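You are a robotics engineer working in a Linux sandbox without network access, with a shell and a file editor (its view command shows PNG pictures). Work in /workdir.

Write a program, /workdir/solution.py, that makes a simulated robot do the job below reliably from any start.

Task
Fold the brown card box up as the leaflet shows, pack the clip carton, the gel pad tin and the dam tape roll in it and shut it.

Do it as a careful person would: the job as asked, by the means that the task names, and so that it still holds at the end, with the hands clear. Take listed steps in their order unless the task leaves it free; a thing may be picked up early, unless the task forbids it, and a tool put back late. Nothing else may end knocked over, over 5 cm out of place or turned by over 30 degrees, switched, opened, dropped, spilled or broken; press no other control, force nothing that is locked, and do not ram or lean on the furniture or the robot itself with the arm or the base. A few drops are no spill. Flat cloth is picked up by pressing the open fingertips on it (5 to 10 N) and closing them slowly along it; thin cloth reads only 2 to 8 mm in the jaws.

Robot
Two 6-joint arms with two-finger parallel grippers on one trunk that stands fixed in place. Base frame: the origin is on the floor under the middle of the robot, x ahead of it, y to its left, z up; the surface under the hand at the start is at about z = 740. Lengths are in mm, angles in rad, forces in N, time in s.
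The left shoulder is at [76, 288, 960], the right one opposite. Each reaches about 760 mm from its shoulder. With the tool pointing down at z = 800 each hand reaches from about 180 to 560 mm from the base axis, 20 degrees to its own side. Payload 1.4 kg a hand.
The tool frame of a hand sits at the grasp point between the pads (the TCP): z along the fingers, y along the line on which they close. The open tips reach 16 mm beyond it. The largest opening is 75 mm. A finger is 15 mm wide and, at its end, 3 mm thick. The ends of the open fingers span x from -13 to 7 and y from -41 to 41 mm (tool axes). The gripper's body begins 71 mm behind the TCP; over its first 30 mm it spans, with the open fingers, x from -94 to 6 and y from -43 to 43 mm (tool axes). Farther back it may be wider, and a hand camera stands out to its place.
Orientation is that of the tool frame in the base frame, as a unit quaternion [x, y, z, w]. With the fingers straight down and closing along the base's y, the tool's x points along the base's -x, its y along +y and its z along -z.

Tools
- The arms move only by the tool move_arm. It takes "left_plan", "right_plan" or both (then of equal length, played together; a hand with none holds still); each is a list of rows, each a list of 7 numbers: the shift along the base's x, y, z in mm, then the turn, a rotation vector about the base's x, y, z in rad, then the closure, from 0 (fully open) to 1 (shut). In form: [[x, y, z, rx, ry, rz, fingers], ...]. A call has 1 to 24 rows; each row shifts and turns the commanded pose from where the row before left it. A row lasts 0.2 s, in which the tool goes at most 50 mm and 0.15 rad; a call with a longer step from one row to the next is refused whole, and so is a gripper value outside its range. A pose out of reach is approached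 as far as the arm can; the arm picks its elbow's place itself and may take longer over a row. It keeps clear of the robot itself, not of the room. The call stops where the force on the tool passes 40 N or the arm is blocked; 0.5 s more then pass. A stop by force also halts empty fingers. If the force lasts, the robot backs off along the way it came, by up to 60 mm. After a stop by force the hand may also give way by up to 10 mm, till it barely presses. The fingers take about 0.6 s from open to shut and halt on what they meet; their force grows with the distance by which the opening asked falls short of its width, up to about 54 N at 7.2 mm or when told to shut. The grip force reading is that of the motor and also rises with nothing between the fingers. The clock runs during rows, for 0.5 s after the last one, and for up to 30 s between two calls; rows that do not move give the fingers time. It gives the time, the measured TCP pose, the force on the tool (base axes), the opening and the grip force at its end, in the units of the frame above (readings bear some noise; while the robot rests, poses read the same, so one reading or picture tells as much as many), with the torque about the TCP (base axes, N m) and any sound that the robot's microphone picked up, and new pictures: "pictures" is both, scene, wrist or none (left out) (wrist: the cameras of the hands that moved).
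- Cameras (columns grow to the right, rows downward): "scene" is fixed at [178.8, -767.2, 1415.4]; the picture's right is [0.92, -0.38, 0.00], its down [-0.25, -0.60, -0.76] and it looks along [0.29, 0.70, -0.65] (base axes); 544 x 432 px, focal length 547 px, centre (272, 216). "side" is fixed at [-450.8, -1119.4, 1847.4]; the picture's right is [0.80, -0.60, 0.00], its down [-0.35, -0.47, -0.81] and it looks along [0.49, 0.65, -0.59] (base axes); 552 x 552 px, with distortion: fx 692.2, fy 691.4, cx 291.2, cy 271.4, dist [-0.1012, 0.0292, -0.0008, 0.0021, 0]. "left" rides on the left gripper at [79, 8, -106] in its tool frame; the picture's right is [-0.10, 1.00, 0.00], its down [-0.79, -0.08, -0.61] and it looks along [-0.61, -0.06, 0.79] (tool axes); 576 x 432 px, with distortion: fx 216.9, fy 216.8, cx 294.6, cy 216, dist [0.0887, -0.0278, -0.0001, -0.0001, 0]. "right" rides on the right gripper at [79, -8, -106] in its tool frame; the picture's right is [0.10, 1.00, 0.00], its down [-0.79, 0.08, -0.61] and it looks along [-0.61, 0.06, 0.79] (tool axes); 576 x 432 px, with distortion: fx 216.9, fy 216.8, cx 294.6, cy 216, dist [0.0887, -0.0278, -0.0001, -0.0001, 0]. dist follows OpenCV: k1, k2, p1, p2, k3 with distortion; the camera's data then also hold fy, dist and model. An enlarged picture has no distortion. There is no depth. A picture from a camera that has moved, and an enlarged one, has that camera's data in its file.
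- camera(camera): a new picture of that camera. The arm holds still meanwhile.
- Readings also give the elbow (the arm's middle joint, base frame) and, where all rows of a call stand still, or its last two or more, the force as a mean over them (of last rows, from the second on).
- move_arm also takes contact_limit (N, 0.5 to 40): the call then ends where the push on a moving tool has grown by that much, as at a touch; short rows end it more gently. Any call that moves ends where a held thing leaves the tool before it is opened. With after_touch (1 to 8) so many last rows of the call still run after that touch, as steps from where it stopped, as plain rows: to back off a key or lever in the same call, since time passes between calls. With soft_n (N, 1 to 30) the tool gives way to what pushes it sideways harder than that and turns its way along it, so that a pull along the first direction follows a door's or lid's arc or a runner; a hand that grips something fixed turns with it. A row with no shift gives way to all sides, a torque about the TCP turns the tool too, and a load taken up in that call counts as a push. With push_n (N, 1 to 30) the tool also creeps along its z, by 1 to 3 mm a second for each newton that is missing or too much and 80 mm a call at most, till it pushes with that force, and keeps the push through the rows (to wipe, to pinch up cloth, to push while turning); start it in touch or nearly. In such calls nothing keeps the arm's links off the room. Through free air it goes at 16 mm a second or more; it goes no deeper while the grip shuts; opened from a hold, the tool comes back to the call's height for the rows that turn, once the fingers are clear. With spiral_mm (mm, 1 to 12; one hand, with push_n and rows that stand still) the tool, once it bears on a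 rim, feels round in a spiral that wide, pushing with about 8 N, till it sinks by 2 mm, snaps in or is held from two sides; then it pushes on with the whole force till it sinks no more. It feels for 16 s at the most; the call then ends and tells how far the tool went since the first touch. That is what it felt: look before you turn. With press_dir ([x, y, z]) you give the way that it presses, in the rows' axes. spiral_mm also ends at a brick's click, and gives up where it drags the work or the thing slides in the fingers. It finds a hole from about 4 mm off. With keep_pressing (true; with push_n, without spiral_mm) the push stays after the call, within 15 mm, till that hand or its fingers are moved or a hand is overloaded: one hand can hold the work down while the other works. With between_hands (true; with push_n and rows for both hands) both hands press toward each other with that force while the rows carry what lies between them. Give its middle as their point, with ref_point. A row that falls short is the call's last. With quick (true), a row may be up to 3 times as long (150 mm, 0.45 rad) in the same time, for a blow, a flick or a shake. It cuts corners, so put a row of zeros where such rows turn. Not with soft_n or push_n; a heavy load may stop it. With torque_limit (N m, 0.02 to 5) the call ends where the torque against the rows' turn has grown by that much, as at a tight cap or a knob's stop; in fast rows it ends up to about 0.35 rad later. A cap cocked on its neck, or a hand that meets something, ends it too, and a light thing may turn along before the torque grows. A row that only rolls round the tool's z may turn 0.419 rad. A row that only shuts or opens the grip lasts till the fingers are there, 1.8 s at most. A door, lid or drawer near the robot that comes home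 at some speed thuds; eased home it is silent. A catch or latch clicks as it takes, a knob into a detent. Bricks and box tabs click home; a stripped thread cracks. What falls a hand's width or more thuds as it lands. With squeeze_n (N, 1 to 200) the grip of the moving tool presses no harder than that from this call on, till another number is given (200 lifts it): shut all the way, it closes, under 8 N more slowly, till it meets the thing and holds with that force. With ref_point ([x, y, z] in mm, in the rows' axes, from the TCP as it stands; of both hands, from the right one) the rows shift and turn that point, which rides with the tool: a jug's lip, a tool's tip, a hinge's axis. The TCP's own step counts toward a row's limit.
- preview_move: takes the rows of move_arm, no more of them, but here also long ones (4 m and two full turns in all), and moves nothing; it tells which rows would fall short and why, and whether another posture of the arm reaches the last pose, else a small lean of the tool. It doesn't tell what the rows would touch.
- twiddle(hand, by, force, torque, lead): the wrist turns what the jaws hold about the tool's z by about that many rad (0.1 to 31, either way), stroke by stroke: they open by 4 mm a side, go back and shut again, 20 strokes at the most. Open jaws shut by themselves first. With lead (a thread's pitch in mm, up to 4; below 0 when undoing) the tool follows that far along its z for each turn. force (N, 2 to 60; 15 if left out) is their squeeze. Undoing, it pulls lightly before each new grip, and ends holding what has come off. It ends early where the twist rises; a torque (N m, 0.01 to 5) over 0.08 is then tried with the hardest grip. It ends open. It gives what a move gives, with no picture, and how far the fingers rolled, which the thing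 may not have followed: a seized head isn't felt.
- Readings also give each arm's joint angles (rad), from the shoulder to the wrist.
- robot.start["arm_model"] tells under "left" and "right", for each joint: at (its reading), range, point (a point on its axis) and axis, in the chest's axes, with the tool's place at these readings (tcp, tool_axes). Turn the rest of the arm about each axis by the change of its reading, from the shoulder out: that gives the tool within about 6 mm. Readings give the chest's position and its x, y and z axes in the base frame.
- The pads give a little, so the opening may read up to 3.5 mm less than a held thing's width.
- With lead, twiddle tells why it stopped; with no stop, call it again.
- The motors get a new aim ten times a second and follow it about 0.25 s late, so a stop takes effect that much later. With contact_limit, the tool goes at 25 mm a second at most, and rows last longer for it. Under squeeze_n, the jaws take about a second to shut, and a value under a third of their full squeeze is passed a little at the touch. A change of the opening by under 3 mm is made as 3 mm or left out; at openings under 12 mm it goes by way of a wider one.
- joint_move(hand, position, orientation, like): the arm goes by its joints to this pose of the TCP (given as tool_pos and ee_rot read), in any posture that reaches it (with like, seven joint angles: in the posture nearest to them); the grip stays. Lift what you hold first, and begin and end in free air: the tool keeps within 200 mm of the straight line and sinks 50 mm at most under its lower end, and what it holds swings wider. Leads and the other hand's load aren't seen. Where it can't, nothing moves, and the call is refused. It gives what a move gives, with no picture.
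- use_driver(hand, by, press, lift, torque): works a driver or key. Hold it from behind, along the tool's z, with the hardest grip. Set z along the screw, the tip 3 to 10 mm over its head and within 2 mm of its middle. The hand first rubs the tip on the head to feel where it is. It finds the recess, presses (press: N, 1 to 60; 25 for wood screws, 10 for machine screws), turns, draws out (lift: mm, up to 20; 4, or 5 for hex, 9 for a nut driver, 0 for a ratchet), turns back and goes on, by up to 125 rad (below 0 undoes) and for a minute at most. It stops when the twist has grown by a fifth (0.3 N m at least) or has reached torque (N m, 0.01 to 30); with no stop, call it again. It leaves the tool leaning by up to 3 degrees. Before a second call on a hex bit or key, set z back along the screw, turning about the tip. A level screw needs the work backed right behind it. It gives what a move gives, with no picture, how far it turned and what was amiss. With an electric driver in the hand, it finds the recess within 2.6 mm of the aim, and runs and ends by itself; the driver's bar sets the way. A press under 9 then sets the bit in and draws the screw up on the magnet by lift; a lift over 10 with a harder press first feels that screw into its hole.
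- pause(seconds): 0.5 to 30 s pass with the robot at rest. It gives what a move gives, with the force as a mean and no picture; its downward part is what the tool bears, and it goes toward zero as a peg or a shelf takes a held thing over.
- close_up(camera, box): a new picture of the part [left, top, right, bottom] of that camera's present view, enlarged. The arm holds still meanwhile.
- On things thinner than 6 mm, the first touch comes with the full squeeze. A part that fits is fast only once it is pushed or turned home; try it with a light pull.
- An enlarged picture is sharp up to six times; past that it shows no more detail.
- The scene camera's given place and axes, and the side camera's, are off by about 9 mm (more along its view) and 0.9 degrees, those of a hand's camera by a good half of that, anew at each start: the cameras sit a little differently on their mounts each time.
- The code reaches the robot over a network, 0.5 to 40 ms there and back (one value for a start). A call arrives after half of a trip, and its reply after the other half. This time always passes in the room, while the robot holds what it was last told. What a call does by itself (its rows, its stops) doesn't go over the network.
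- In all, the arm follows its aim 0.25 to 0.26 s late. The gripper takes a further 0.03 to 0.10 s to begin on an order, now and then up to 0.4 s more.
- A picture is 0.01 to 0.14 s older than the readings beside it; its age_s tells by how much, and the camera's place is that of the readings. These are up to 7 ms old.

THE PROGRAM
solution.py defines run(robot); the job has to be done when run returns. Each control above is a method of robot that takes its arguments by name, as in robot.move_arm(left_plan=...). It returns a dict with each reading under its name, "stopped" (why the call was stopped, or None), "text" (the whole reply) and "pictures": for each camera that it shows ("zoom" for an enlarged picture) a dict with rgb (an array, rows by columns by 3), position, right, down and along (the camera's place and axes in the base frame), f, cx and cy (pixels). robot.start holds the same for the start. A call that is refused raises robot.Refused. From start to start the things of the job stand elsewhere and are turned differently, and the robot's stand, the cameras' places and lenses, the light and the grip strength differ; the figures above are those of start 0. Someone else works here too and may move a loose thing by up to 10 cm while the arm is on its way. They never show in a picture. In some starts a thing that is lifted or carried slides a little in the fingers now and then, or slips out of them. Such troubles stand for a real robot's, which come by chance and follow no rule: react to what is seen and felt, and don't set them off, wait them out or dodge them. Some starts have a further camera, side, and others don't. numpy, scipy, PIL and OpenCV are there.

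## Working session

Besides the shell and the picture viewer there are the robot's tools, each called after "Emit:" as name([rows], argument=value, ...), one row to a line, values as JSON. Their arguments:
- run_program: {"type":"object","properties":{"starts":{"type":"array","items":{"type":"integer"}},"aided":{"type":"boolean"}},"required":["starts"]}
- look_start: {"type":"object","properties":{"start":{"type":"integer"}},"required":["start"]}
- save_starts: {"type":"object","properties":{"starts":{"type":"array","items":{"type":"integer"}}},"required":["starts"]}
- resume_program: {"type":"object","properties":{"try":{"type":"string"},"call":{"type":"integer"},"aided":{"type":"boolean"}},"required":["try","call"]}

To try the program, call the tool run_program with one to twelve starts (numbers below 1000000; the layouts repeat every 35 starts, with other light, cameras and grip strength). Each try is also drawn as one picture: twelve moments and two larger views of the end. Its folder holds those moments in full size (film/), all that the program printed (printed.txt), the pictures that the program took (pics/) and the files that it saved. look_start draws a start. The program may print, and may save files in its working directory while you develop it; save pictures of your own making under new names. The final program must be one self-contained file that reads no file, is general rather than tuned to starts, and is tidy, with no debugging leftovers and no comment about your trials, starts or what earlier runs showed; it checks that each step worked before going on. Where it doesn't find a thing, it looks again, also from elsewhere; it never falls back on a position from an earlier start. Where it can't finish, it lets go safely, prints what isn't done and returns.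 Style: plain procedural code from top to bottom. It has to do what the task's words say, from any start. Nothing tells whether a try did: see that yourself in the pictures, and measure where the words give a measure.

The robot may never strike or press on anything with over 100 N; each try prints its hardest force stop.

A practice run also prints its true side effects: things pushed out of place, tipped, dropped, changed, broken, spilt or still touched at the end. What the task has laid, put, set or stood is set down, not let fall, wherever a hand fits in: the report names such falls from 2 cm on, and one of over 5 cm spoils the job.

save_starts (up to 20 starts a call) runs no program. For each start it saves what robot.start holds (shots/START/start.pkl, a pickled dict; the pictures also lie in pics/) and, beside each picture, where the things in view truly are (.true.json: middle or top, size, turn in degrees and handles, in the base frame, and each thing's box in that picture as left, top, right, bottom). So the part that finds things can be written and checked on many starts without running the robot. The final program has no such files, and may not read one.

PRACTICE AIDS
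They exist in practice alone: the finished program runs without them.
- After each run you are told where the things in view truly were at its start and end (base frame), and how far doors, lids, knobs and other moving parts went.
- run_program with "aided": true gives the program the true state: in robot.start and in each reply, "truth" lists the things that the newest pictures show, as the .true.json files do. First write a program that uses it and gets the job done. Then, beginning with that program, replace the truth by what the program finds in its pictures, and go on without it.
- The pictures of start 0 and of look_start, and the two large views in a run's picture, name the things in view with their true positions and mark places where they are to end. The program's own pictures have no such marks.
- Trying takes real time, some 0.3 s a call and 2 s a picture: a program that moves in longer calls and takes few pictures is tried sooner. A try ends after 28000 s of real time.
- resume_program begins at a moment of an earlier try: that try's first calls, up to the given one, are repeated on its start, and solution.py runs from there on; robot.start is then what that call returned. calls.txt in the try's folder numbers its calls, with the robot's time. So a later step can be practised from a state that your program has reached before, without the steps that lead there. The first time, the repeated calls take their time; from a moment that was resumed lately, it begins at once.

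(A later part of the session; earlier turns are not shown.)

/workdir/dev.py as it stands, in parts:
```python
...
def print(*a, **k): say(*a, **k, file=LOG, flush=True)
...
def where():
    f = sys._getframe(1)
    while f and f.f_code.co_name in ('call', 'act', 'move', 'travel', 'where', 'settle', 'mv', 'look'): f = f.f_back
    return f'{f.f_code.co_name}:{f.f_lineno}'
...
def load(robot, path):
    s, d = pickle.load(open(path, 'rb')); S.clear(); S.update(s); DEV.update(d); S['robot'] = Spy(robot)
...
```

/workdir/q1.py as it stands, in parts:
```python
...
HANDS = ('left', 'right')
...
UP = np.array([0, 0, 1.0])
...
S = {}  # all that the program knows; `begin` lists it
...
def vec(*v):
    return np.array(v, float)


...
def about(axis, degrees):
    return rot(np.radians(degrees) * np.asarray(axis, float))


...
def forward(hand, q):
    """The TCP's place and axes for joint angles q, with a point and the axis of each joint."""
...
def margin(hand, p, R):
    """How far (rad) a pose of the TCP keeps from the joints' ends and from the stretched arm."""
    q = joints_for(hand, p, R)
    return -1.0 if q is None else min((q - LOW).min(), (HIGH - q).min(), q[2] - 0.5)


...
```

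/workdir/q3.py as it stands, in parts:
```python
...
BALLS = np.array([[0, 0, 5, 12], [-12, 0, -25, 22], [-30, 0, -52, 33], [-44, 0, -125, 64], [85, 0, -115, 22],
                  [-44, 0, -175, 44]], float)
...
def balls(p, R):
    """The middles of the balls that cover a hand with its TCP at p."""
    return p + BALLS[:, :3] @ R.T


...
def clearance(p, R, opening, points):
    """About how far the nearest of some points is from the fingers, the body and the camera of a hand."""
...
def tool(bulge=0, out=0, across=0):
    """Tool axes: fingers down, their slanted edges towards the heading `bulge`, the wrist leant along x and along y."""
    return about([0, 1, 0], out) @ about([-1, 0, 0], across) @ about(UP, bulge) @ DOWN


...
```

Emit:
run_program(starts=[29,24], aided=true)

```text
start 29: the program ran to its end; ended at 262 s after 78 calls; force stops 0; side effects: none; picture: runs/101_start29/film.png
truly, at the start (base frame, mm): brown card box middle [366.0, 159.0, 741.0], turned -128.0 degrees; clip carton middle [269.0, -55.0, 750.0], turned 13.0 degrees; brown card box inside top [367.0, 158.0, 743.0], turned -128.0 degrees; gel pad tin middle [262.0, -209.0, 749.0], turned -128.0 degrees; dam tape roll middle [224.0, 369.0, 749.0], turned 138.0 degrees; brown card box right side middle [298.0, 71.0, 741.0], turned to 0.0 degrees (shut 90.0, open 0.0); brown card box right back ear middle [372.0, 14.0, 741.0], turned to 0.0 degrees (shut 90.0, open 0.0); brown card box inner wall middle [247.0, 250.0, 741.0], turned to -0.0 degrees (shut 90.0, open 0.0); brown card box wall top middle [269.0, 233.0, 741.0], turned to -0.0 degrees (shut 90.0, open 0.0); brown card box front wall middle [291.0, 216.0, 741.0], turned to -0.0 degrees (shut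 90.0, open 0.0); brown card box left front ear middle [358.0, 305.0, 741.0], turned to -0.0 degrees (shut 90.0, open 0.0); brown card box right front ear middle [223.0, 129.0, 741.0], turned to -0.0 degrees (shut 90.0, open 0.0); brown card box right lid wing middle [451.0, -34.0, 741.0], turned to 0.0 degrees (shut 90.0, open 0.0); brown card box back wall middle [440.0, 102.0, 741.0], turned to -0.0 degrees (shut 90.0, open 0.0); brown card box left side middle [433.0, 247.0, 741.0], turned to 0.0 degrees (shut 90.0, open 0.0); brown card box lid middle [510.0, 48.0, 741.0], turned to -0.0 degrees (shut 90.0, open 0.0)
truly, at the end (base frame, mm): brown card box middle [357.0, 9.0, 742.0], turned -93.0 degrees; clip carton middle [421.0, -405.0, 750.0], turned 16.0 degrees; brown card box inside top [359.0, 9.0, 743.0], turned -93.0 degrees; gel pad tin middle [316.0, -403.0, 749.0], turned -128.0 degrees; dam tape roll middle [224.0, 369.0, 749.0], turned 138.0 degrees; brown card box left front ear middle [268.0, 125.0, 742.0], turned to 0.1 degrees (shut 90.0, open 0.0); brown card box left side middle [363.0, 120.0, 742.0], turned to 0.1 degrees (shut 90.0, open 0.0); brown card box right side middle [351.0, -102.0, 742.0], turned to 0.2 degrees (shut 90.0, open 0.0); brown card box right front ear middle [256.0, -97.0, 742.0], turned to 0.1 degrees (shut 90.0, open 0.0); brown card box right back ear middle [444.0, -107.0, 742.0], turned to 0.2 degrees (shut 90.0, open 0.0); brown card box left back ear middle [456.0, 114.0, 742.0], turned to 0.0 degrees (shut 90.0, open 0.0); brown card box right lid wing middle [536.0, -102.0, 742.0], turned to 0.4 degrees (shut 90.0, open 0.0); brown card box front wall middle [263.0, 14.0, 742.0], turned to 0.0 degrees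 (shut 90.0, open 0.0); brown card box wall top middle [236.0, 15.0, 742.0], turned to 0.0 degrees (shut 90.0, open 0.0); brown card box inner wall middle [208.0, 17.0, 742.0], turned to 0.0 degrees (shut 90.0, open 0.0); brown card box left lid wing middle [548.0, 99.0, 742.0], turned to 0.4 degrees (shut 90.0, open 0.0)
truly, parts that move: brown card box right side turns from 90 (shut) to 0 (open) degrees: 0 at the start, 0 to 0.2 on the way, 0.2 at the end; brown card box right back ear turns from 90 (shut) to 0 (open) degrees: 0 at the start, 0 to 0.2 on the way, 0.2 at the end; brown card box inner wall turns from 90 (shut) to 0 (open) degrees: -0 at the start, -0 to -0 on the way, 0 at the end; brown card box wall top turns from 90 (shut) to 0 (open) degrees: -0 at the start, -0 to -0 on the way, 0 at the end; brown card box front wall turns from 90 (shut) to 0 (open) degrees: -0 at the start, -0 to -0 on the way, 0 at the end; brown card box left front ear turns from 90 (shut) to 0 (open) degrees: -0 at the start, -0 to 0.1 on the way, 0.1 at the end; brown card box right front ear turns from 90 (shut) to 0 (open) degrees: -0 at the start, -0 to 0.1 on the way, 0.1 at the end; brown card box right lid wing turns from 90 (shut) to 0 (open) degrees: 0 at the start, 0 to 0.4 on the way, 0.4 at the end

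start 24: the program ran to its end; ended at 19 s after 901 calls; force stops 0; side effects: none; picture: runs/101_start24/film.png
truly, at the start (base frame, mm): brown card box middle [380.0, 81.0, 741.0], turned -52.0 degrees; clip carton middle [694.0, -174.0, 750.0], turned 141.0 degrees; brown card box inside top [381.0, 82.0, 743.0], turned -52.0 degrees; gel pad tin middle [469.0, -201.0, 749.0], turned -180.0 degrees; dam tape roll middle [395.0, 365.0, 749.0], turned -55.0 degrees; brown card box left back ear middle [386.0, 226.0, 741.0], turned to 0.0 degrees (shut 90.0, open 0.0); brown card box left side middle [312.0, 169.0, 741.0], turned to 0.0 degrees (shut 90.0, open 0.0); brown card box back wall middle [454.0, 139.0, 741.0], turned to -0.0 degrees (shut 90.0, open 0.0); brown card box left lid wing middle [466.0, 274.0, 741.0], turned to 0.0 degrees (shut 90.0, open 0.0); brown card box lid middle [525.0, 192.0, 741.0], turned to -0.0 degrees (shut 90.0, open 0.0); brown card box left front ear middle [237.0, 111.0, 741.0], turned to -0.0 degrees (shut 90.0, open 0.0); brown card box front wall middle [306.0, 24.0, 741.0], turned to -0.0 degrees (shut 90.0, open 0.0); brown card box right back ear middle [522.0, 50.0, 741.0], turned to 0.0 degrees (shut 90.0, open 0.0); brown card box lid flap middle [591.0, 244.0, 741.0], turned to 0.0 degrees (shut 90.0, open 0.0); brown card box wall top middle [284.0, 7.0, 741.0], turned to -0.0 degrees (shut 90.0, open 0.0); brown card box right side middle [448.0, -7.0, 741.0], turned to -0.0 degrees (shut 90.0, open 0.0)
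truly, at the end (base frame, mm): brown card box middle [380.0, 81.0, 741.0], turned -52.0 degrees; clip carton middle [694.0, -174.0, 750.0], turned 141.0 degrees; brown card box inside top [381.0, 82.0, 743.0], turned -52.0 degrees; gel pad tin middle [469.0, -201.0, 749.0], turned -180.0 degrees; dam tape roll middle [395.0, 365.0, 749.0], turned -55.0 degrees; brown card box left back ear middle [386.0, 226.0, 741.0], turned to 0.0 degrees (shut 90.0, open 0.0); brown card box left lid wing middle [466.0, 274.0, 741.0], turned to 0.0 degrees (shut 90.0, open 0.0); brown card box left side middle [312.0, 169.0, 741.0], turned to 0.0 degrees (shut 90.0, open 0.0); brown card box left front ear middle [237.0, 111.0, 741.0], turned to -0.0 degrees (shut 90.0, open 0.0); brown card box back wall middle [454.0, 139.0, 741.0], turned to -0.0 degrees (shut 90.0, open 0.0); brown card box lid middle [525.0, 192.0, 741.0], turned to -0.0 degrees (shut 90.0, open 0.0); brown card box right front ear middle [373.0, -65.0, 741.0], turned to -0.0 degrees (shut 90.0, open 0.0); brown card box lid flap middle [591.0, 244.0, 741.0], turned to 0.0 degrees (shut 90.0, open 0.0); brown card box front wall middle [306.0, 24.0, 741.0], turned to -0.0 degrees (shut 90.0, open 0.0); brown card box inner wall middle [262.0, -10.0, 741.0], turned to 0.0 degrees (shut 90.0, open 0.0); brown card box wall top middle [284.0, 7.0, 741.0], turned to -0.0 degrees (shut 90.0, open 0.0)
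truly, parts that move: brown card box left back ear turns from 90 (shut) to 0 (open) degrees: 0 at the start, 0 to 0 on the way, 0 at the end; brown card box left side turns from 90 (shut) to 0 (open) degrees: 0 at the start, 0 to 0 on the way, 0 at the end; brown card box back wall turns from 90 (shut) to 0 (open) degrees: -0 at the start, -0 to -0 on the way, -0 at the end; brown card box left lid wing turns from 90 (shut) to 0 (open) degrees: 0 at the start, 0 to 0 on the way, 0 at the end; brown card box lid turns from 90 (shut) to 0 (open) degrees: -0 at the start, -0 to -0 on the way, -0 at the end; brown card box left front ear turns from 90 (shut) to 0 (open) degrees: -0 at the start, -0 to -0 on the way, -0 at the end; brown card box front wall turns from 90 (shut) to 0 (open) degrees: -0 at the start, -0 to -0 on the way, -0 at the end; brown card box right back ear turns from 90 (shut) to 0 (open) degrees: 0 at the start, 0 to 0 on the way, 0 at the end
900 122.75097179412842
```

```bash
cd /workdir && python - <<'EOF'
import pickle,re,numpy as np
from collections import Counter
out=pickle.load(open('runs/101_start24/prev.pkl','rb'))
c=Counter(re.sub(r'[-\d.]+','#',o[5])[:400] for o in out)
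for k,v in c.most_common(14): print(v,k,'\n')
EOF
```

```text
440 every row is in reach 

183 right hand would fall short: row # (row #: the arm would meet the robot's body; short by # mm and # rad; no clear posture reaches the last pose from here) 

136 right hand would fall short: row # (row #: the arm would meet the robot's body; short by # mm and # rad; no clear posture reaches the last pose from here; it does with the tool turned by [#, #, #] rad about the base axes) 

59 left hand would fall short: row # (row #: the arm would meet the robot's body; short by # mm and # rad; no clear posture reaches the last pose from here) 

52 left hand would fall short: row # (row #: the arm would meet the robot's body; short by # mm and # rad; no clear posture reaches the last pose from here; it does with the tool turned by [#, #, #] rad about the base axes) 

21 right hand would fall short: row #, # (row #: the arm would meet the robot's body; short by # mm and # rad; no clear posture reaches the last pose from here) 

5 left hand would fall short: row #, # (row #: the arm would meet the robot's body; short by # mm and # rad; no clear posture reaches the last pose from here) 

2 right hand would fall short: row #, # (row #: the arm would meet the robot's body; short by # mm and # rad; no clear posture reaches the last pose from here; it does with the tool turned by [#, #, #] rad about the base axes) 

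1 left hand would fall short: row #, # (row #: the arm would meet the robot's body; short by # mm and # rad; no clear posture reaches the last pose from here; it does with the tool turned by [#, #, #] rad about the base axes) 

1 left hand would fall short: row # (row #: the arm would meet the robot's body; short by # mm and # rad; another posture of the arm reaches the last pose) 
```

```bash
cd /workdir && cat > t32.py <<'EOF'
import pickle,re,numpy as np
from scipy.optimize import minimize
G={}; exec(''.join(open('/workdir/'+f+'.py').read() for f in 'q1 q2 q3'.split()),G); globals().update({k:G[k] for k in ('forward','balls','BALLS','SIDE')})
np.set_printoptions(precision=1,suppress=True,linewidth=200)
out=pickle.load(open('runs/101_start24/prev.pkl','rb'))
bad=np.array(['short' in o[5] for o in out]); sh=np.array([float(re.search(r'short by ([\d.]+)',o[5])[1]) if 'short by' in o[5] else 0 for o in out])
P=np.array([o[1] for o in out]); R=np.array([o[2] for o in out]); J=np.array([forward(o[0],o[3])[2] for o in out])
B=np.array([balls(p,r) for p,r in zip(P,R)]); e=(B[:,:,0]-BALLS[:,3]).min(1)
for lo in range(60,200,10): m=(e>=lo)&(e<lo+10); print(lo,m.sum(),round(bad[m].mean(),2), 'max short',sh[m].max())
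m=bad&(e>155)
for i in np.flatnonzero(m)[:25]: print(out[i][0][0],P[i],'e',round(e[i]),(B[i,:,0]-BALLS[:,3]).argmin(),'wrist',J[i,3],J[i,4],'q',np.round(out[i][3],1),sh[i])
def boxd(X,b):
    d=np.stack([X[...,0]-b[0],np.abs(X[...,1])-b[1],X[...,2]-b[2],b[3]-X[...,2]],-1); d=np.stack([d[...,0],d[...,1],np.maximum(d[...,2],d[...,3])],-1)
    return np.linalg.norm(np.maximum(d,0),axis=-1)+np.minimum(d.max(-1),0)
def model(v,parts=False):
    bl=v[4:4+24].reshape(6,4); X=P[:,None]+np.einsum('nij,kj->nki',R,bl[:,:3])
    d=np.c_[boxd(X,v[:4])-bl[:,3],boxd(J[:,3],v[:4])-v[28]]
    return d if parts else d.min(1)
v0=np.r_[140,420,900,830,BALLS.ravel(),50]
def loss(v): d=model(v); return np.logaddexp(0,np.where(bad,d,-d)/3).sum()+(((v-v0)/np.r_[[100]*4,[8]*24,30])**2).sum()
r=minimize(loss,v0,method='Powell',options=dict(maxfev=20000)); r=minimize(loss,r.x); v=r.x; print(r.fun,v[:4],v[4:28].reshape(6,4),v[28]); d=model(v)
print('errors',((d<0)!=bad).sum(),'worst bad',np.sort(d[bad])[-8:],'worst good',np.sort(d[~bad])[:8],np.bincount(model(v,True).argmin(1)[bad]))
def loss2(w): return loss(np.r_[w[:4],BALLS.ravel(),w[4]])
r=minimize(loss2,np.r_[v[:4],50],method='Powell'); d=model(np.r_[r.x[:4],BALLS.ravel(),r.x[4]]); print(r.x,'errors',((d<0)!=bad).sum(),'worst bad',np.sort(d[bad])[-8:],'worst good',np.sort(d[~bad])[:8])
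EOF
python t32.py
```

```text
60 57 0.81 max short 137.0
70 36 0.75 max short 94.0
80 58 0.83 max short 135.0
90 68 0.72 max short 94.0
100 60 0.73 max short 79.0
110 75 0.69 max short 81.0
120 58 0.67 max short 78.0
130 62 0.58 max short 75.0
140 90 0.62 max short 53.0
150 59 0.46 max short 49.0
160 73 0.27 max short 36.0
170 91 0.15 max short 25.0
180 56 0.04 max short 13.0
190 55 0.0 max short 0.0
l [185.2 285.3 759. ] e 159 3 wrist [255.6 352.6 982.6] [234.6 347.  911.8] q [ 0.3  0.3  2.7  0.5 -0.  -1.2] 38.0
l [196.9 469.4 759.4] e 171 3 wrist [268.5 456.3 991.7] [254.7 445.9 919.7] q [ 0.6  0.4  2.4  0.6  0.6 -1.7] 5.0
l [200.4 378.1 799.5] e 176 4 wrist [ 278.8  487.8 1002.4] [256.7 468.7 934.5] q [ 0.7  0.4  2.3  0.8 -0.1 -0.4] 7.0
r [ 197.  -227.3  759. ] e 171 3 wrist [ 273.4 -215.3  992.3] [ 251.7 -223.9  922.1] q [ 0.4  0.3  2.5  0.6  0.4 -1.6] 23.0
l [208.6 175.  759.2] e 174 3 wrist [255.3 300.9 944.3] [243.3 300.8 871.3] q [ 0.   0.5  2.7  0.1 -0.6 -1.2] 9.0
r [ 208.2 -104.2  834.7] e 163 3 wrist [ 232.5 -136.  1075.8] [ 237.4 -131.4 1002.1] q [ 0.8  0.1  2.4  0.6  0.5 -1.2] 4.0
r [208.1 -72.4 760.7] e 175 3 wrist [263.   74.2 947.8] [245.6  42.2 883.4] q [ 1.1  1.   1.6  1.1 -0.1 -0.2] 9.0
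l [203.8 186.6 799.3] e 190 0 wrist [ 299.4  233.8 1015.7] [271.2 241.6 947.7] q [-0.3  0.3  2.4  0.8 -0.2 -1.9] 6.0
r [ 236.3 -239.9  798.8] e 171 3 wrist [ 263.1 -334.9 1015.4] [ 243.4 -331.5  944.2] q [-0.2  0.2  2.6  0.7  0.3  2. ] 17.0
l [189.3 325.6 834.4] e 162 4 wrist [ 288.5  276.5 1051.8] [264.5 279.  981.9] q [-0.1  0.1  2.5  0.9  0.   0.9] 16.0
l [194.6 174.4 799.9] e 181 0 wrist [ 292.1   75.9 1001.7] [268.7  98.6 935.3] q [-0.8  0.5  2.1  1.  -0.1  0.6] 13.0
r [212.9 -12.2 760.4] e 155 4 wrist [ 197.6 -125.3  972.8] [224.3 -91.5 912.6] q [ 0.9  0.4  2.6 -0.4  0.4 -0.1] 14.0
r [192.8 -66.1 800.2] e 157 3 wrist [ 200.9 -173.5 1011.9] [ 226.2 -150.8  946.2] q [ 0.7  0.1  2.7 -0.1  0.7 -0.5] 38.0
r [ 204.5 -335.5  799.1] e 156 3 wrist [ 258.7 -428.6 1017.9] [ 233.6 -412.4  950.2] q [-0.6  0.2  2.5  0.8  0.   1.6] 21.0
r [ 209.8 -359.6  758.7] e 164 3 wrist [ 242.4 -370.1 1002.3] [ 230.7 -365.6  929.3] q [-0.4  0.2  2.7  0.5  0.2 -1.7] 14.0
r [ 190.1 -286.7  834.4] e 176 0 wrist [ 291.6 -338.5 1050.9] [ 264.1 -334.   982.3] q [-0.2  0.1  2.4  1.  -0.   1.1] 19.0
r [ 204.1 -379.9  758.9] e 171 3 wrist [ 260.6 -391.8  997.8] [ 242.1 -383.4  926.6] q [-0.4  0.3  2.6  0.6  0.2 -1.8] 13.0
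l [213.  370.  799.3] e 174 3 wrist [ 274.1  479.  1008.8] [250.5 459.3 941.5] q [ 0.7  0.4  2.3  0.9 -0.  -1.1] 6.0
r [ 230.7 -201.6  758.8] e 161 3 wrist [ 241.6 -317.3  960. ] [ 229.  -316.1  887.1] q [-0.1  0.4  2.7  0.2  0.5  1.9] 19.0
r [ 219.5 -354.4  758.6] e 165 3 wrist [ 239.4 -333.4 1002.4] [ 234.8 -332.5  928.5] q [-0.2  0.1  2.7  0.3 -0.4  1.6] 9.0
r [ 184.1 -130.5  800.3] e 170 0 wrist [269.1 -13.6 997.6] [249.5 -40.5 931.5] q [ 0.9  0.6  2.   1.   0.1 -0.4] 25.0
r [ 196.1 -215.3  799.5] e 165 3 wrist [ 265.7 -360.1  964. ] [ 236.3 -351.5  896.6] q [-0.3  0.4  2.6  0.5  0.6  0.8] 20.0
r [203.7 -58.2 760.3] e 171 3 wrist [255.7  37.  979.6] [244.7  18.2 908.9] q [ 1.   0.8  1.8  0.9  0.1 -0.5] 15.0
r [ 175.3 -307.2  799.9] e 158 3 wrist [ 267.8 -450.2  970.8] [ 234.4 -426.1  909.4] q [-0.6  0.5  2.4  0.8  0.2  0.6] 35.0
r [ 246.8 -223.9  759. ] e 161 3 wrist [242.2 -87.  952.8] [ 224.2 -108.1  884.2] q [ 0.9  0.6  2.3  0.6 -0.3 -1.1] 12.0
150.5602687130047 [164.7 428.4 863.2 789.7] [[   2.4   -3.1   10.7   11.8]
 [ -17.5   29.1  -34.6   29.2]
 [ -23.9  -19.   -47.1   41.8]
 [ -42.5    2.6  -96.    62.6]
 [  83.4   -1.1 -122.6   14.7]
 [ -42.8   -1.7 -175.1   42. ]] 49.99999990519616
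errors 43 worst bad [ 4.   5.   5.1  6.6  7.1  7.6  8.1 14.8] worst good [-24.3 -10.   -8.6  -8.4  -8.   -4.3  -4.2  -3.3] [ 25 118 108 144  62   3]
[184.1 444.4 846.9 809.6  50. ] errors 104 worst bad [10.2 11.6 11.8 12.8 15.  15.3 18.5 19.2] worst good [-31.5 -28.7 -26.5 -23.8 -23.7 -22.4 -20.9 -19.9]
```

```bash
cd /workdir && cat > t33.py <<'EOF'
import pickle,re,numpy as np,itertools
from scipy.optimize import minimize
G={}; exec(''.join(open('/workdir/'+f+'.py').read() for f in 'q1 q2 q3'.split()),G); globals().update({k:G[k] for k in ('forward','balls','BALLS','SIDE','clearance')})
np.set_printoptions(precision=1,suppress=True,linewidth=200)
out=pickle.load(open('runs/101_start24/prev.pkl','rb'))
bad=np.array(['short' in o[5] for o in out]); sh=np.array([float(re.search(r'short by ([\d.]+)',o[5])[1]) if 'short by' in o[5] else 0 for o in out])
def bar(x,y,z0,z1): return np.array([[x-dx,v,z] for v in np.linspace(-y,y,61) for dx,z in ((0,z0),(0,(z0+z1)/2),(0,z1),(30,z1),(60,z1))])
def model(v): b=bar(*v[:4]); return np.array([clearance(o[1],o[2],75,b) for o in out])-v[4]
def loss(v): d=model(v); return np.logaddexp(0,np.where(bad,d,-d)/3).sum()
r=minimize(loss,[160,420,800,860,10],method='Nelder-Mead',options=dict(maxfev=500,initial_simplex=np.array([160,420,800,860,10])+np.vstack([np.zeros(5),10*np.eye(5)]))); d=model(r.x)
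print(r.x,r.fun,'errors',((d<0)!=bad).sum(),'worst bad',np.sort(d[bad])[-12:],'worst good',np.sort(d[~bad])[:12])
for i in np.argsort(-d*bad)[:8]:
    o=out[i]; b=bar(*r.x[:4]); L=(b-o[1])@o[2]; k=np.argmin([clearance(o[1],o[2],75,x[None]) for x in b]); print(o[0][0],o[1],round(d[i]),sh[i],'nearest in tool',L[k],forward(o[0],o[3])[2][3])
print()
for i in np.argsort(d*~bad)[:8]:
    o=out[i]; b=bar(*r.x[:4]); L=(b-o[1])@o[2]; k=np.argmin([clearance(o[1],o[2],75,x[None]) for x in b]); print(o[0][0],o[1],round(d[i]),sh[i],'nearest in tool',L[k],b[k])
EOF
python t33.py
```

```text
[153.6 431.2 808.8 834.1  10.8] 194.81935581095993 errors 74 worst bad [ 4.6  6.1  6.7  7.6  8.1  8.8  9.5 11.  12.8 13.  15.5 19.9] worst good [-25.5 -16.7 -16.4 -12.  -11.7 -11.5 -10.   -8.6  -8.2  -7.6  -6.5  -5.9]
l [241.4 -43.4 835.9] 20 4.0 nearest in tool [-116.4   66.9  -31.3] [ 175.9  -89.6 1062.7]
r [ 221.9 -349.5  834.8] 15 27.0 nearest in tool [128.3   1.6 -62.1] [ 163.8 -322.1 1070.4]
r [236.4 -60.8 835.1] 13 42.0 nearest in tool [-120.6   69.8  -40.2] [ 146.1 -100.8 1055.9]
r [208.4 -15.8 835.6] 13 23.0 nearest in tool [-58.6 -65.4 -25.9] [ 164.1   66.1 1059.1]
r [ 204.7 -139.7  834.6] 11 33.0 nearest in tool [-44.7  52.8  -6.3] [ 127.  -120.7 1060.9]
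r [ 252.1 -434.2  798.9] 10 16.0 nearest in tool [-71.9 -65.9 -41.7] [ 201.8 -451.7 1036.8]
r [ 227.5 -175.7  834.3] 9 7.0 nearest in tool [-41.4  62.   -5. ] [ 183.3 -163.7 1074.5]
r [ 217.5 -364.6  834.1] 8 6.0 nearest in tool [-32.7 -57.8   8. ] [ 205.3 -444.7 1062.2]

l [260.8 455.9 759.2] -26 0.0 nearest in tool [  37.8   -7.3 -120.4] [153.6 431.2 821.4]
r [ 267.3 -463.8  759.1] -17 0.0 nearest in tool [  48.5   16.1 -123.6] [ 153.6 -431.2  821.4]
r [ 277.7 -187.   758.8] -16 0.0 nearest in tool [ -91.3   40.4 -156. ] [153.6 -71.9 834.1]
r [290.  -77.2 759.7] -12 0.0 nearest in tool [ -98.8   39.2 -155.2] [153.6  28.7 834.1]
r [ 231.5 -496.9  759.2] -12 0.0 nearest in tool [ 88.9  14.3 -88.9] [ 153.6 -431.2  834.1]
r [ 231.6 -367.1  758.7] -12 0.0 nearest in tool [ 60.6  21.2 -92.5] [ 153.6 -431.2  808.8]
r [255.9  33.7 760.7] -10 0.0 nearest in tool [ 102.8   20.4 -127.2] [153.6 -86.2 808.8]
r [246.   35.3 761.2] -9 0.0 nearest in tool [ 86.1  20.1 -85.8] [153.6  71.9 834.1]
```

```bash
cd /workdir && cat > t34.py <<'EOF'
import pickle,re,numpy as np
from scipy.optimize import minimize
G={}; exec(''.join(open('/workdir/'+f+'.py').read() for f in 'q1 q2 q3'.split()),G); globals().update({k:G[k] for k in ('forward','balls','BALLS','SIDE')})
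np.set_printoptions(precision=0,suppress=True,linewidth=200)
out=pickle.load(open('runs/101_start24/prev.pkl','rb'))
bad=np.array(['short' in o[5] for o in out]); sh=np.array([float(re.search(r'short by ([\d.]+)',o[5])[1]) if 'short by' in o[5] else 0 for o in out])
P=np.array([o[1] for o in out]); R=np.array([o[2] for o in out]); J=np.array([forward(o[0],o[3])[2] for o in out])
def boxd(X,b):
    d=np.stack([X[...,0]-b[0],np.abs(X[...,1])-b[1],np.maximum(X[...,2]-b[2],b[3]-X[...,2])],-1)
    return np.linalg.norm(np.maximum(d,0),axis=-1)+np.minimum(d.max(-1),0)
B0=np.array([[-3,40,8,8],[-15,42,-25,15],[-35,38,-55,25],[-75,25,-85,25],[-10,25,-85,25],[-44,0,-130,45],[40,0,-115,15],[85,0,-115,22],[-44,0,-175,44]],float); K=len(B0)
def model(v,parts=False):
    bl=v[4:4+4*K].reshape(K,4); d=[]
    for s in (1,-1): d.append(boxd(P[:,None]+np.einsum('nij,kj->nki',R,bl[:,:3]*[1,s,1]),v[:4])-bl[:,3])
    d=np.c_[np.minimum(*d),boxd(J[:,3],v[:4])-v[-1]]
    return d if parts else -2*np.log(np.exp(-np.clip(d,-300,300)/2).sum(1))
v0=np.r_[150,420,860,800,B0.ravel(),50]
def loss(v): d=model(v); return np.logaddexp(0,np.where(bad,d,-d)/2).sum()+(((v-v0)/np.r_[[100]*4,[8]*(4*K),30])**2).sum()
r=minimize(loss,v0,method='L-BFGS-B',options=dict(maxfun=40000,eps=1e-4)); v=r.x; print(r.fun,v[:4],'\n',v[4:-1].reshape(K,4),v[-1]); d=model(v); parts=model(v,True)
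print('errors',((d<0)!=bad).sum(),'worst bad',np.sort(d[bad])[-12:],'worst good',np.sort(d[~bad])[:12],np.bincount(parts.argmin(1)[bad]))
for i in np.argsort(-d*bad)[:8]: print(out[i][0][0],P[i],round(d[i]),sh[i],parts[i].argmin(),J[i,3],np.round(out[i][3],1).tolist(),out[i][5][28:45])
EOF
time python t34.py
```

```text
73.40301617641516 [159. 429. 865. 789.] 
 [[   1.   36.   14.   10.]
 [  -9.   42.  -31.   19.]
 [ -38.   37.  -50.   27.]
 [ -74.   31.  -79.   31.]
 [  -9.   31.  -73.   32.]
 [ -44.   -0. -130.   45.]
 [  41.   -0. -115.    9.]
 [  86.   -2. -127.   16.]
 [ -42.   -0. -175.   41.]] 49.99998387933893
errors 23 worst bad [-0.  0.  0.  0.  1.  1.  2.  3.  3.  4.  6. 19.] worst good [-5. -4. -3. -2. -2. -2. -1. -1. -1. -0. -0. -0.] [66 93 62 70 92  9  4 60  4]
r [ 222. -350.  835.] 19 27.0 4 [ 164. -322. 1070.] [-0.2, -0.6, 2.8, 0.4, -0.1, 0.2]  row 2 (row 2: th
l [217. 367. 836.] 6 37.0 7 [ 126.  302. 1049.] [0.0, -0.8, 3.0, 0.3, 0.4, 0.1] row 2 (row 2: the
r [ 172. -416.  835.] 4 7.0 0 [ 178. -450. 1076.] [-0.9, -0.1, 2.6, 0.7, 0.2, -0.2]  row 2 (row 2: th
l [280. 213. 799.] 3 6.0 7 [ 215.  276. 1024.] [-0.2, -0.1, 2.8, -0.1, -0.2, -0.6] row 2 (row 2: the
r [ 267. -378.  759.] 3 9.0 7 [ 210. -347.  994.] [-0.3, 0.1, 2.8, -0.2, -0.2, 0.5]  row 2 (row 2: th
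r [ 155. -454.  800.] 2 5.0 0 [ 204. -591.  998.] [-1.1, 0.5, 2.1, 1.0, -0.1, 0.8]  row 3 (row 3: th
r [ 233. -490.  759.] 1 7.0 7 [ 217. -499. 1003.] [-0.9, 0.3, 2.4, 0.2, 0.0, 0.2]  row 2 (row 2: th
l [297. 218. 758.] 1 6.0 7 [253. 197. 997.] [-0.5, 0.3, 2.6, 0.0, 0.4, -0.8] row 2 (row 2: the
real	0m36.677s
user	0m45.445s
sys	0m0.360s
```

```bash
cd /workdir && cat > t35.py <<'EOF'
import sys,pickle,numpy as np
exec(''.join(open('/workdir/'+f+'.py').read() for f in 'q1 q2 q3 q4 q7 q8 q5 q6'.split()))
S['cal']={h:np.zeros(17) for h in HANDS}
HULL=np.array([[1,36,14,10],[-9,42,-31,19],[-38,37,-50,27],[-74,31,-79,31],[-9,31,-73,32],[-44,0,-130,45],[86,0,-127,16],[-42,0,-175,41]],float)
HULL=np.vstack([HULL,HULL*[1,-1,1,1]])
def gap(p,R):
    d=np.abs(p+HULL[:,:3]@R.T-[0,0,827])-[159,429,38]
    return (np.linalg.norm(np.maximum(d,0),axis=1)-HULL[:,3]).min()
def e2(h,p,R):
    g=(gap(p,R)-8)/40
    return g if g<0.2 else min(margin(h,p,R)/0.3,g,1)
def ok(p,R): return any(min(e2(h,p,R),e2(h,p-75*R[:,2],R),e2(h,p+18*UP,R))>0.2 for h in (('right','left') if p[1]>-330 else ('right',)))
outs=eval(sys.argv[1]); acr=eval(sys.argv[2])
print('     '+''.join('%-14d'%y for y in range(0,-601,-100)))
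for x in (160,180,200,230,270,560,600,640,680,720,760):
    line=''
    for y in range(0,-601,-100):
        p=vec(x,y,760); line+=''.join('#' if any(ok(p,about(UP,t+k)@tool(0,o,a)) for a in acr for o in outs for k in (0,180)) else '.' for t in range(0,180,15))+'  '
    print(x,line,flush=True)
EOF
(python t35.py "(0,15,-15,30,-30,-42)" "(0,-8,8,-16,16)" > o0.txt &  python t35.py "(0,15,-15,30,-30,42,-42,54,-54)" "(0,-8,8,-16,16)" > o1.txt; wait); cat o0.txt o1.txt
```

```text
     0             -100          -200          -300          -400          -500          -600          
160 ............  ............  ............  ............  ............  ############  ############  
180 #...........  #...........  #...........  #...........  #..........#  ############  ############  
200 ###.......##  ###.......##  ###.......##  ###.......##  ###.......##  ############  ############  
230 ############  ############  ############  ############  ############  ############  ############  
270 ############  ############  ############  ############  ############  ############  ############  
560 ############  ############  ############  ############  ############  ############  ############  
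600 ############  ############  ############  ############  ############  ############  ####.#######  
640 ######.#####  #######.####  ############  ############  ############  #####.######  ##.....#####  
680 ............  ######....##  ######..####  ######.#####  #####..#####  ###....#####  ............  
720 ............  ............  ............  .###.....###  ............  ............  ............  
760 ............  ............  ............  ............  ............  ............  ............  
     0             -100          -200          -300          -400          -500          -600          
160 ............  ............  ............  ............  ............  ############  ############  
180 #...........  #...........  #...........  #...........  #..........#  ############  ############  
200 ###.......##  ###.......##  ###.......##  ###.......##  ###.......##  ############  ############  
230 ############  ############  ############  ############  ############  ############  ############  
270 ############  ############  ############  ############  ############  ############  ############  
560 ############  ############  ############  ############  ############  ############  ############  
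600 ############  ############  ############  ############  ############  ############  ####.#######  
640 ############  #######.####  ############  ############  ############  #####.######  ###...######  
680 #####...####  ######...###  ######..####  ######.#####  #####..#####  ####...#####  ##......####  
720 ............  #####......#  #####....###  #####...####  ####....####  ##......####  ............  
760 ............  ............  ............  .##.......##  ............  ............  ............  
```

```bash
cd /workdir && mkdir -p v2 && cp q?.py v2/ && grep -n "balls(\|BALLS\|ease(\|gap_between\|margin(" q?.py | grep -v "^q3" | cut -c1-170; grep -h "^off.*\|^edge" runs/09[5]*/log.txt runs/089*/log.txt runs/086*/log.txt runs/101*/log.txt | grep edge | awk '{print $2}' | sort -n | tr '\n' ' '
```

```text
q1.py:143:def margin(hand, p, R):
q2.py:358:        if margin(hand, p, R) > 0.2 and min((p + R @ [100, 0, -120])[0], (p + R @ [-44, 0, -200])[0]) > 220:
q5.py:34:        return min(ease(hand, p, R), (wrist - 205) / 60)
q5.py:42:            holds.append((best, point, R, np.array([balls(p - R @ TIP, R) for p in path])))
q5.py:50:        pairs = [(min(a[0], b[0], gap_between(a[3], b[3]).min() / 50, np.linalg.norm(a[1] - b[1]) / 200,
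q5.py:100:        return min(-3 * R[2, 2] - 1.5, *(ease(hand, t + T @ point, T @ R) for t, T in checks)) - abs(point[1]) / 1000
q5.py:249:                mark = min(ease(hand, p + lift * UP, turn) for p, turn in poses for lift in (0, 70))
q6.py:24:        reach = min(ease(hand, p + lift * UP, R) for lift in (0, 75))
q6.py:48:        if all(ease(hand, *pose) > 0.1 for pose in poses):
156 156 160 160 172 172 172 172 176 176 180 180 180 184 184 216 216 220 220 224 224 224 228 232 232 276 276 284 284 284 284 320 324 324 328 
```

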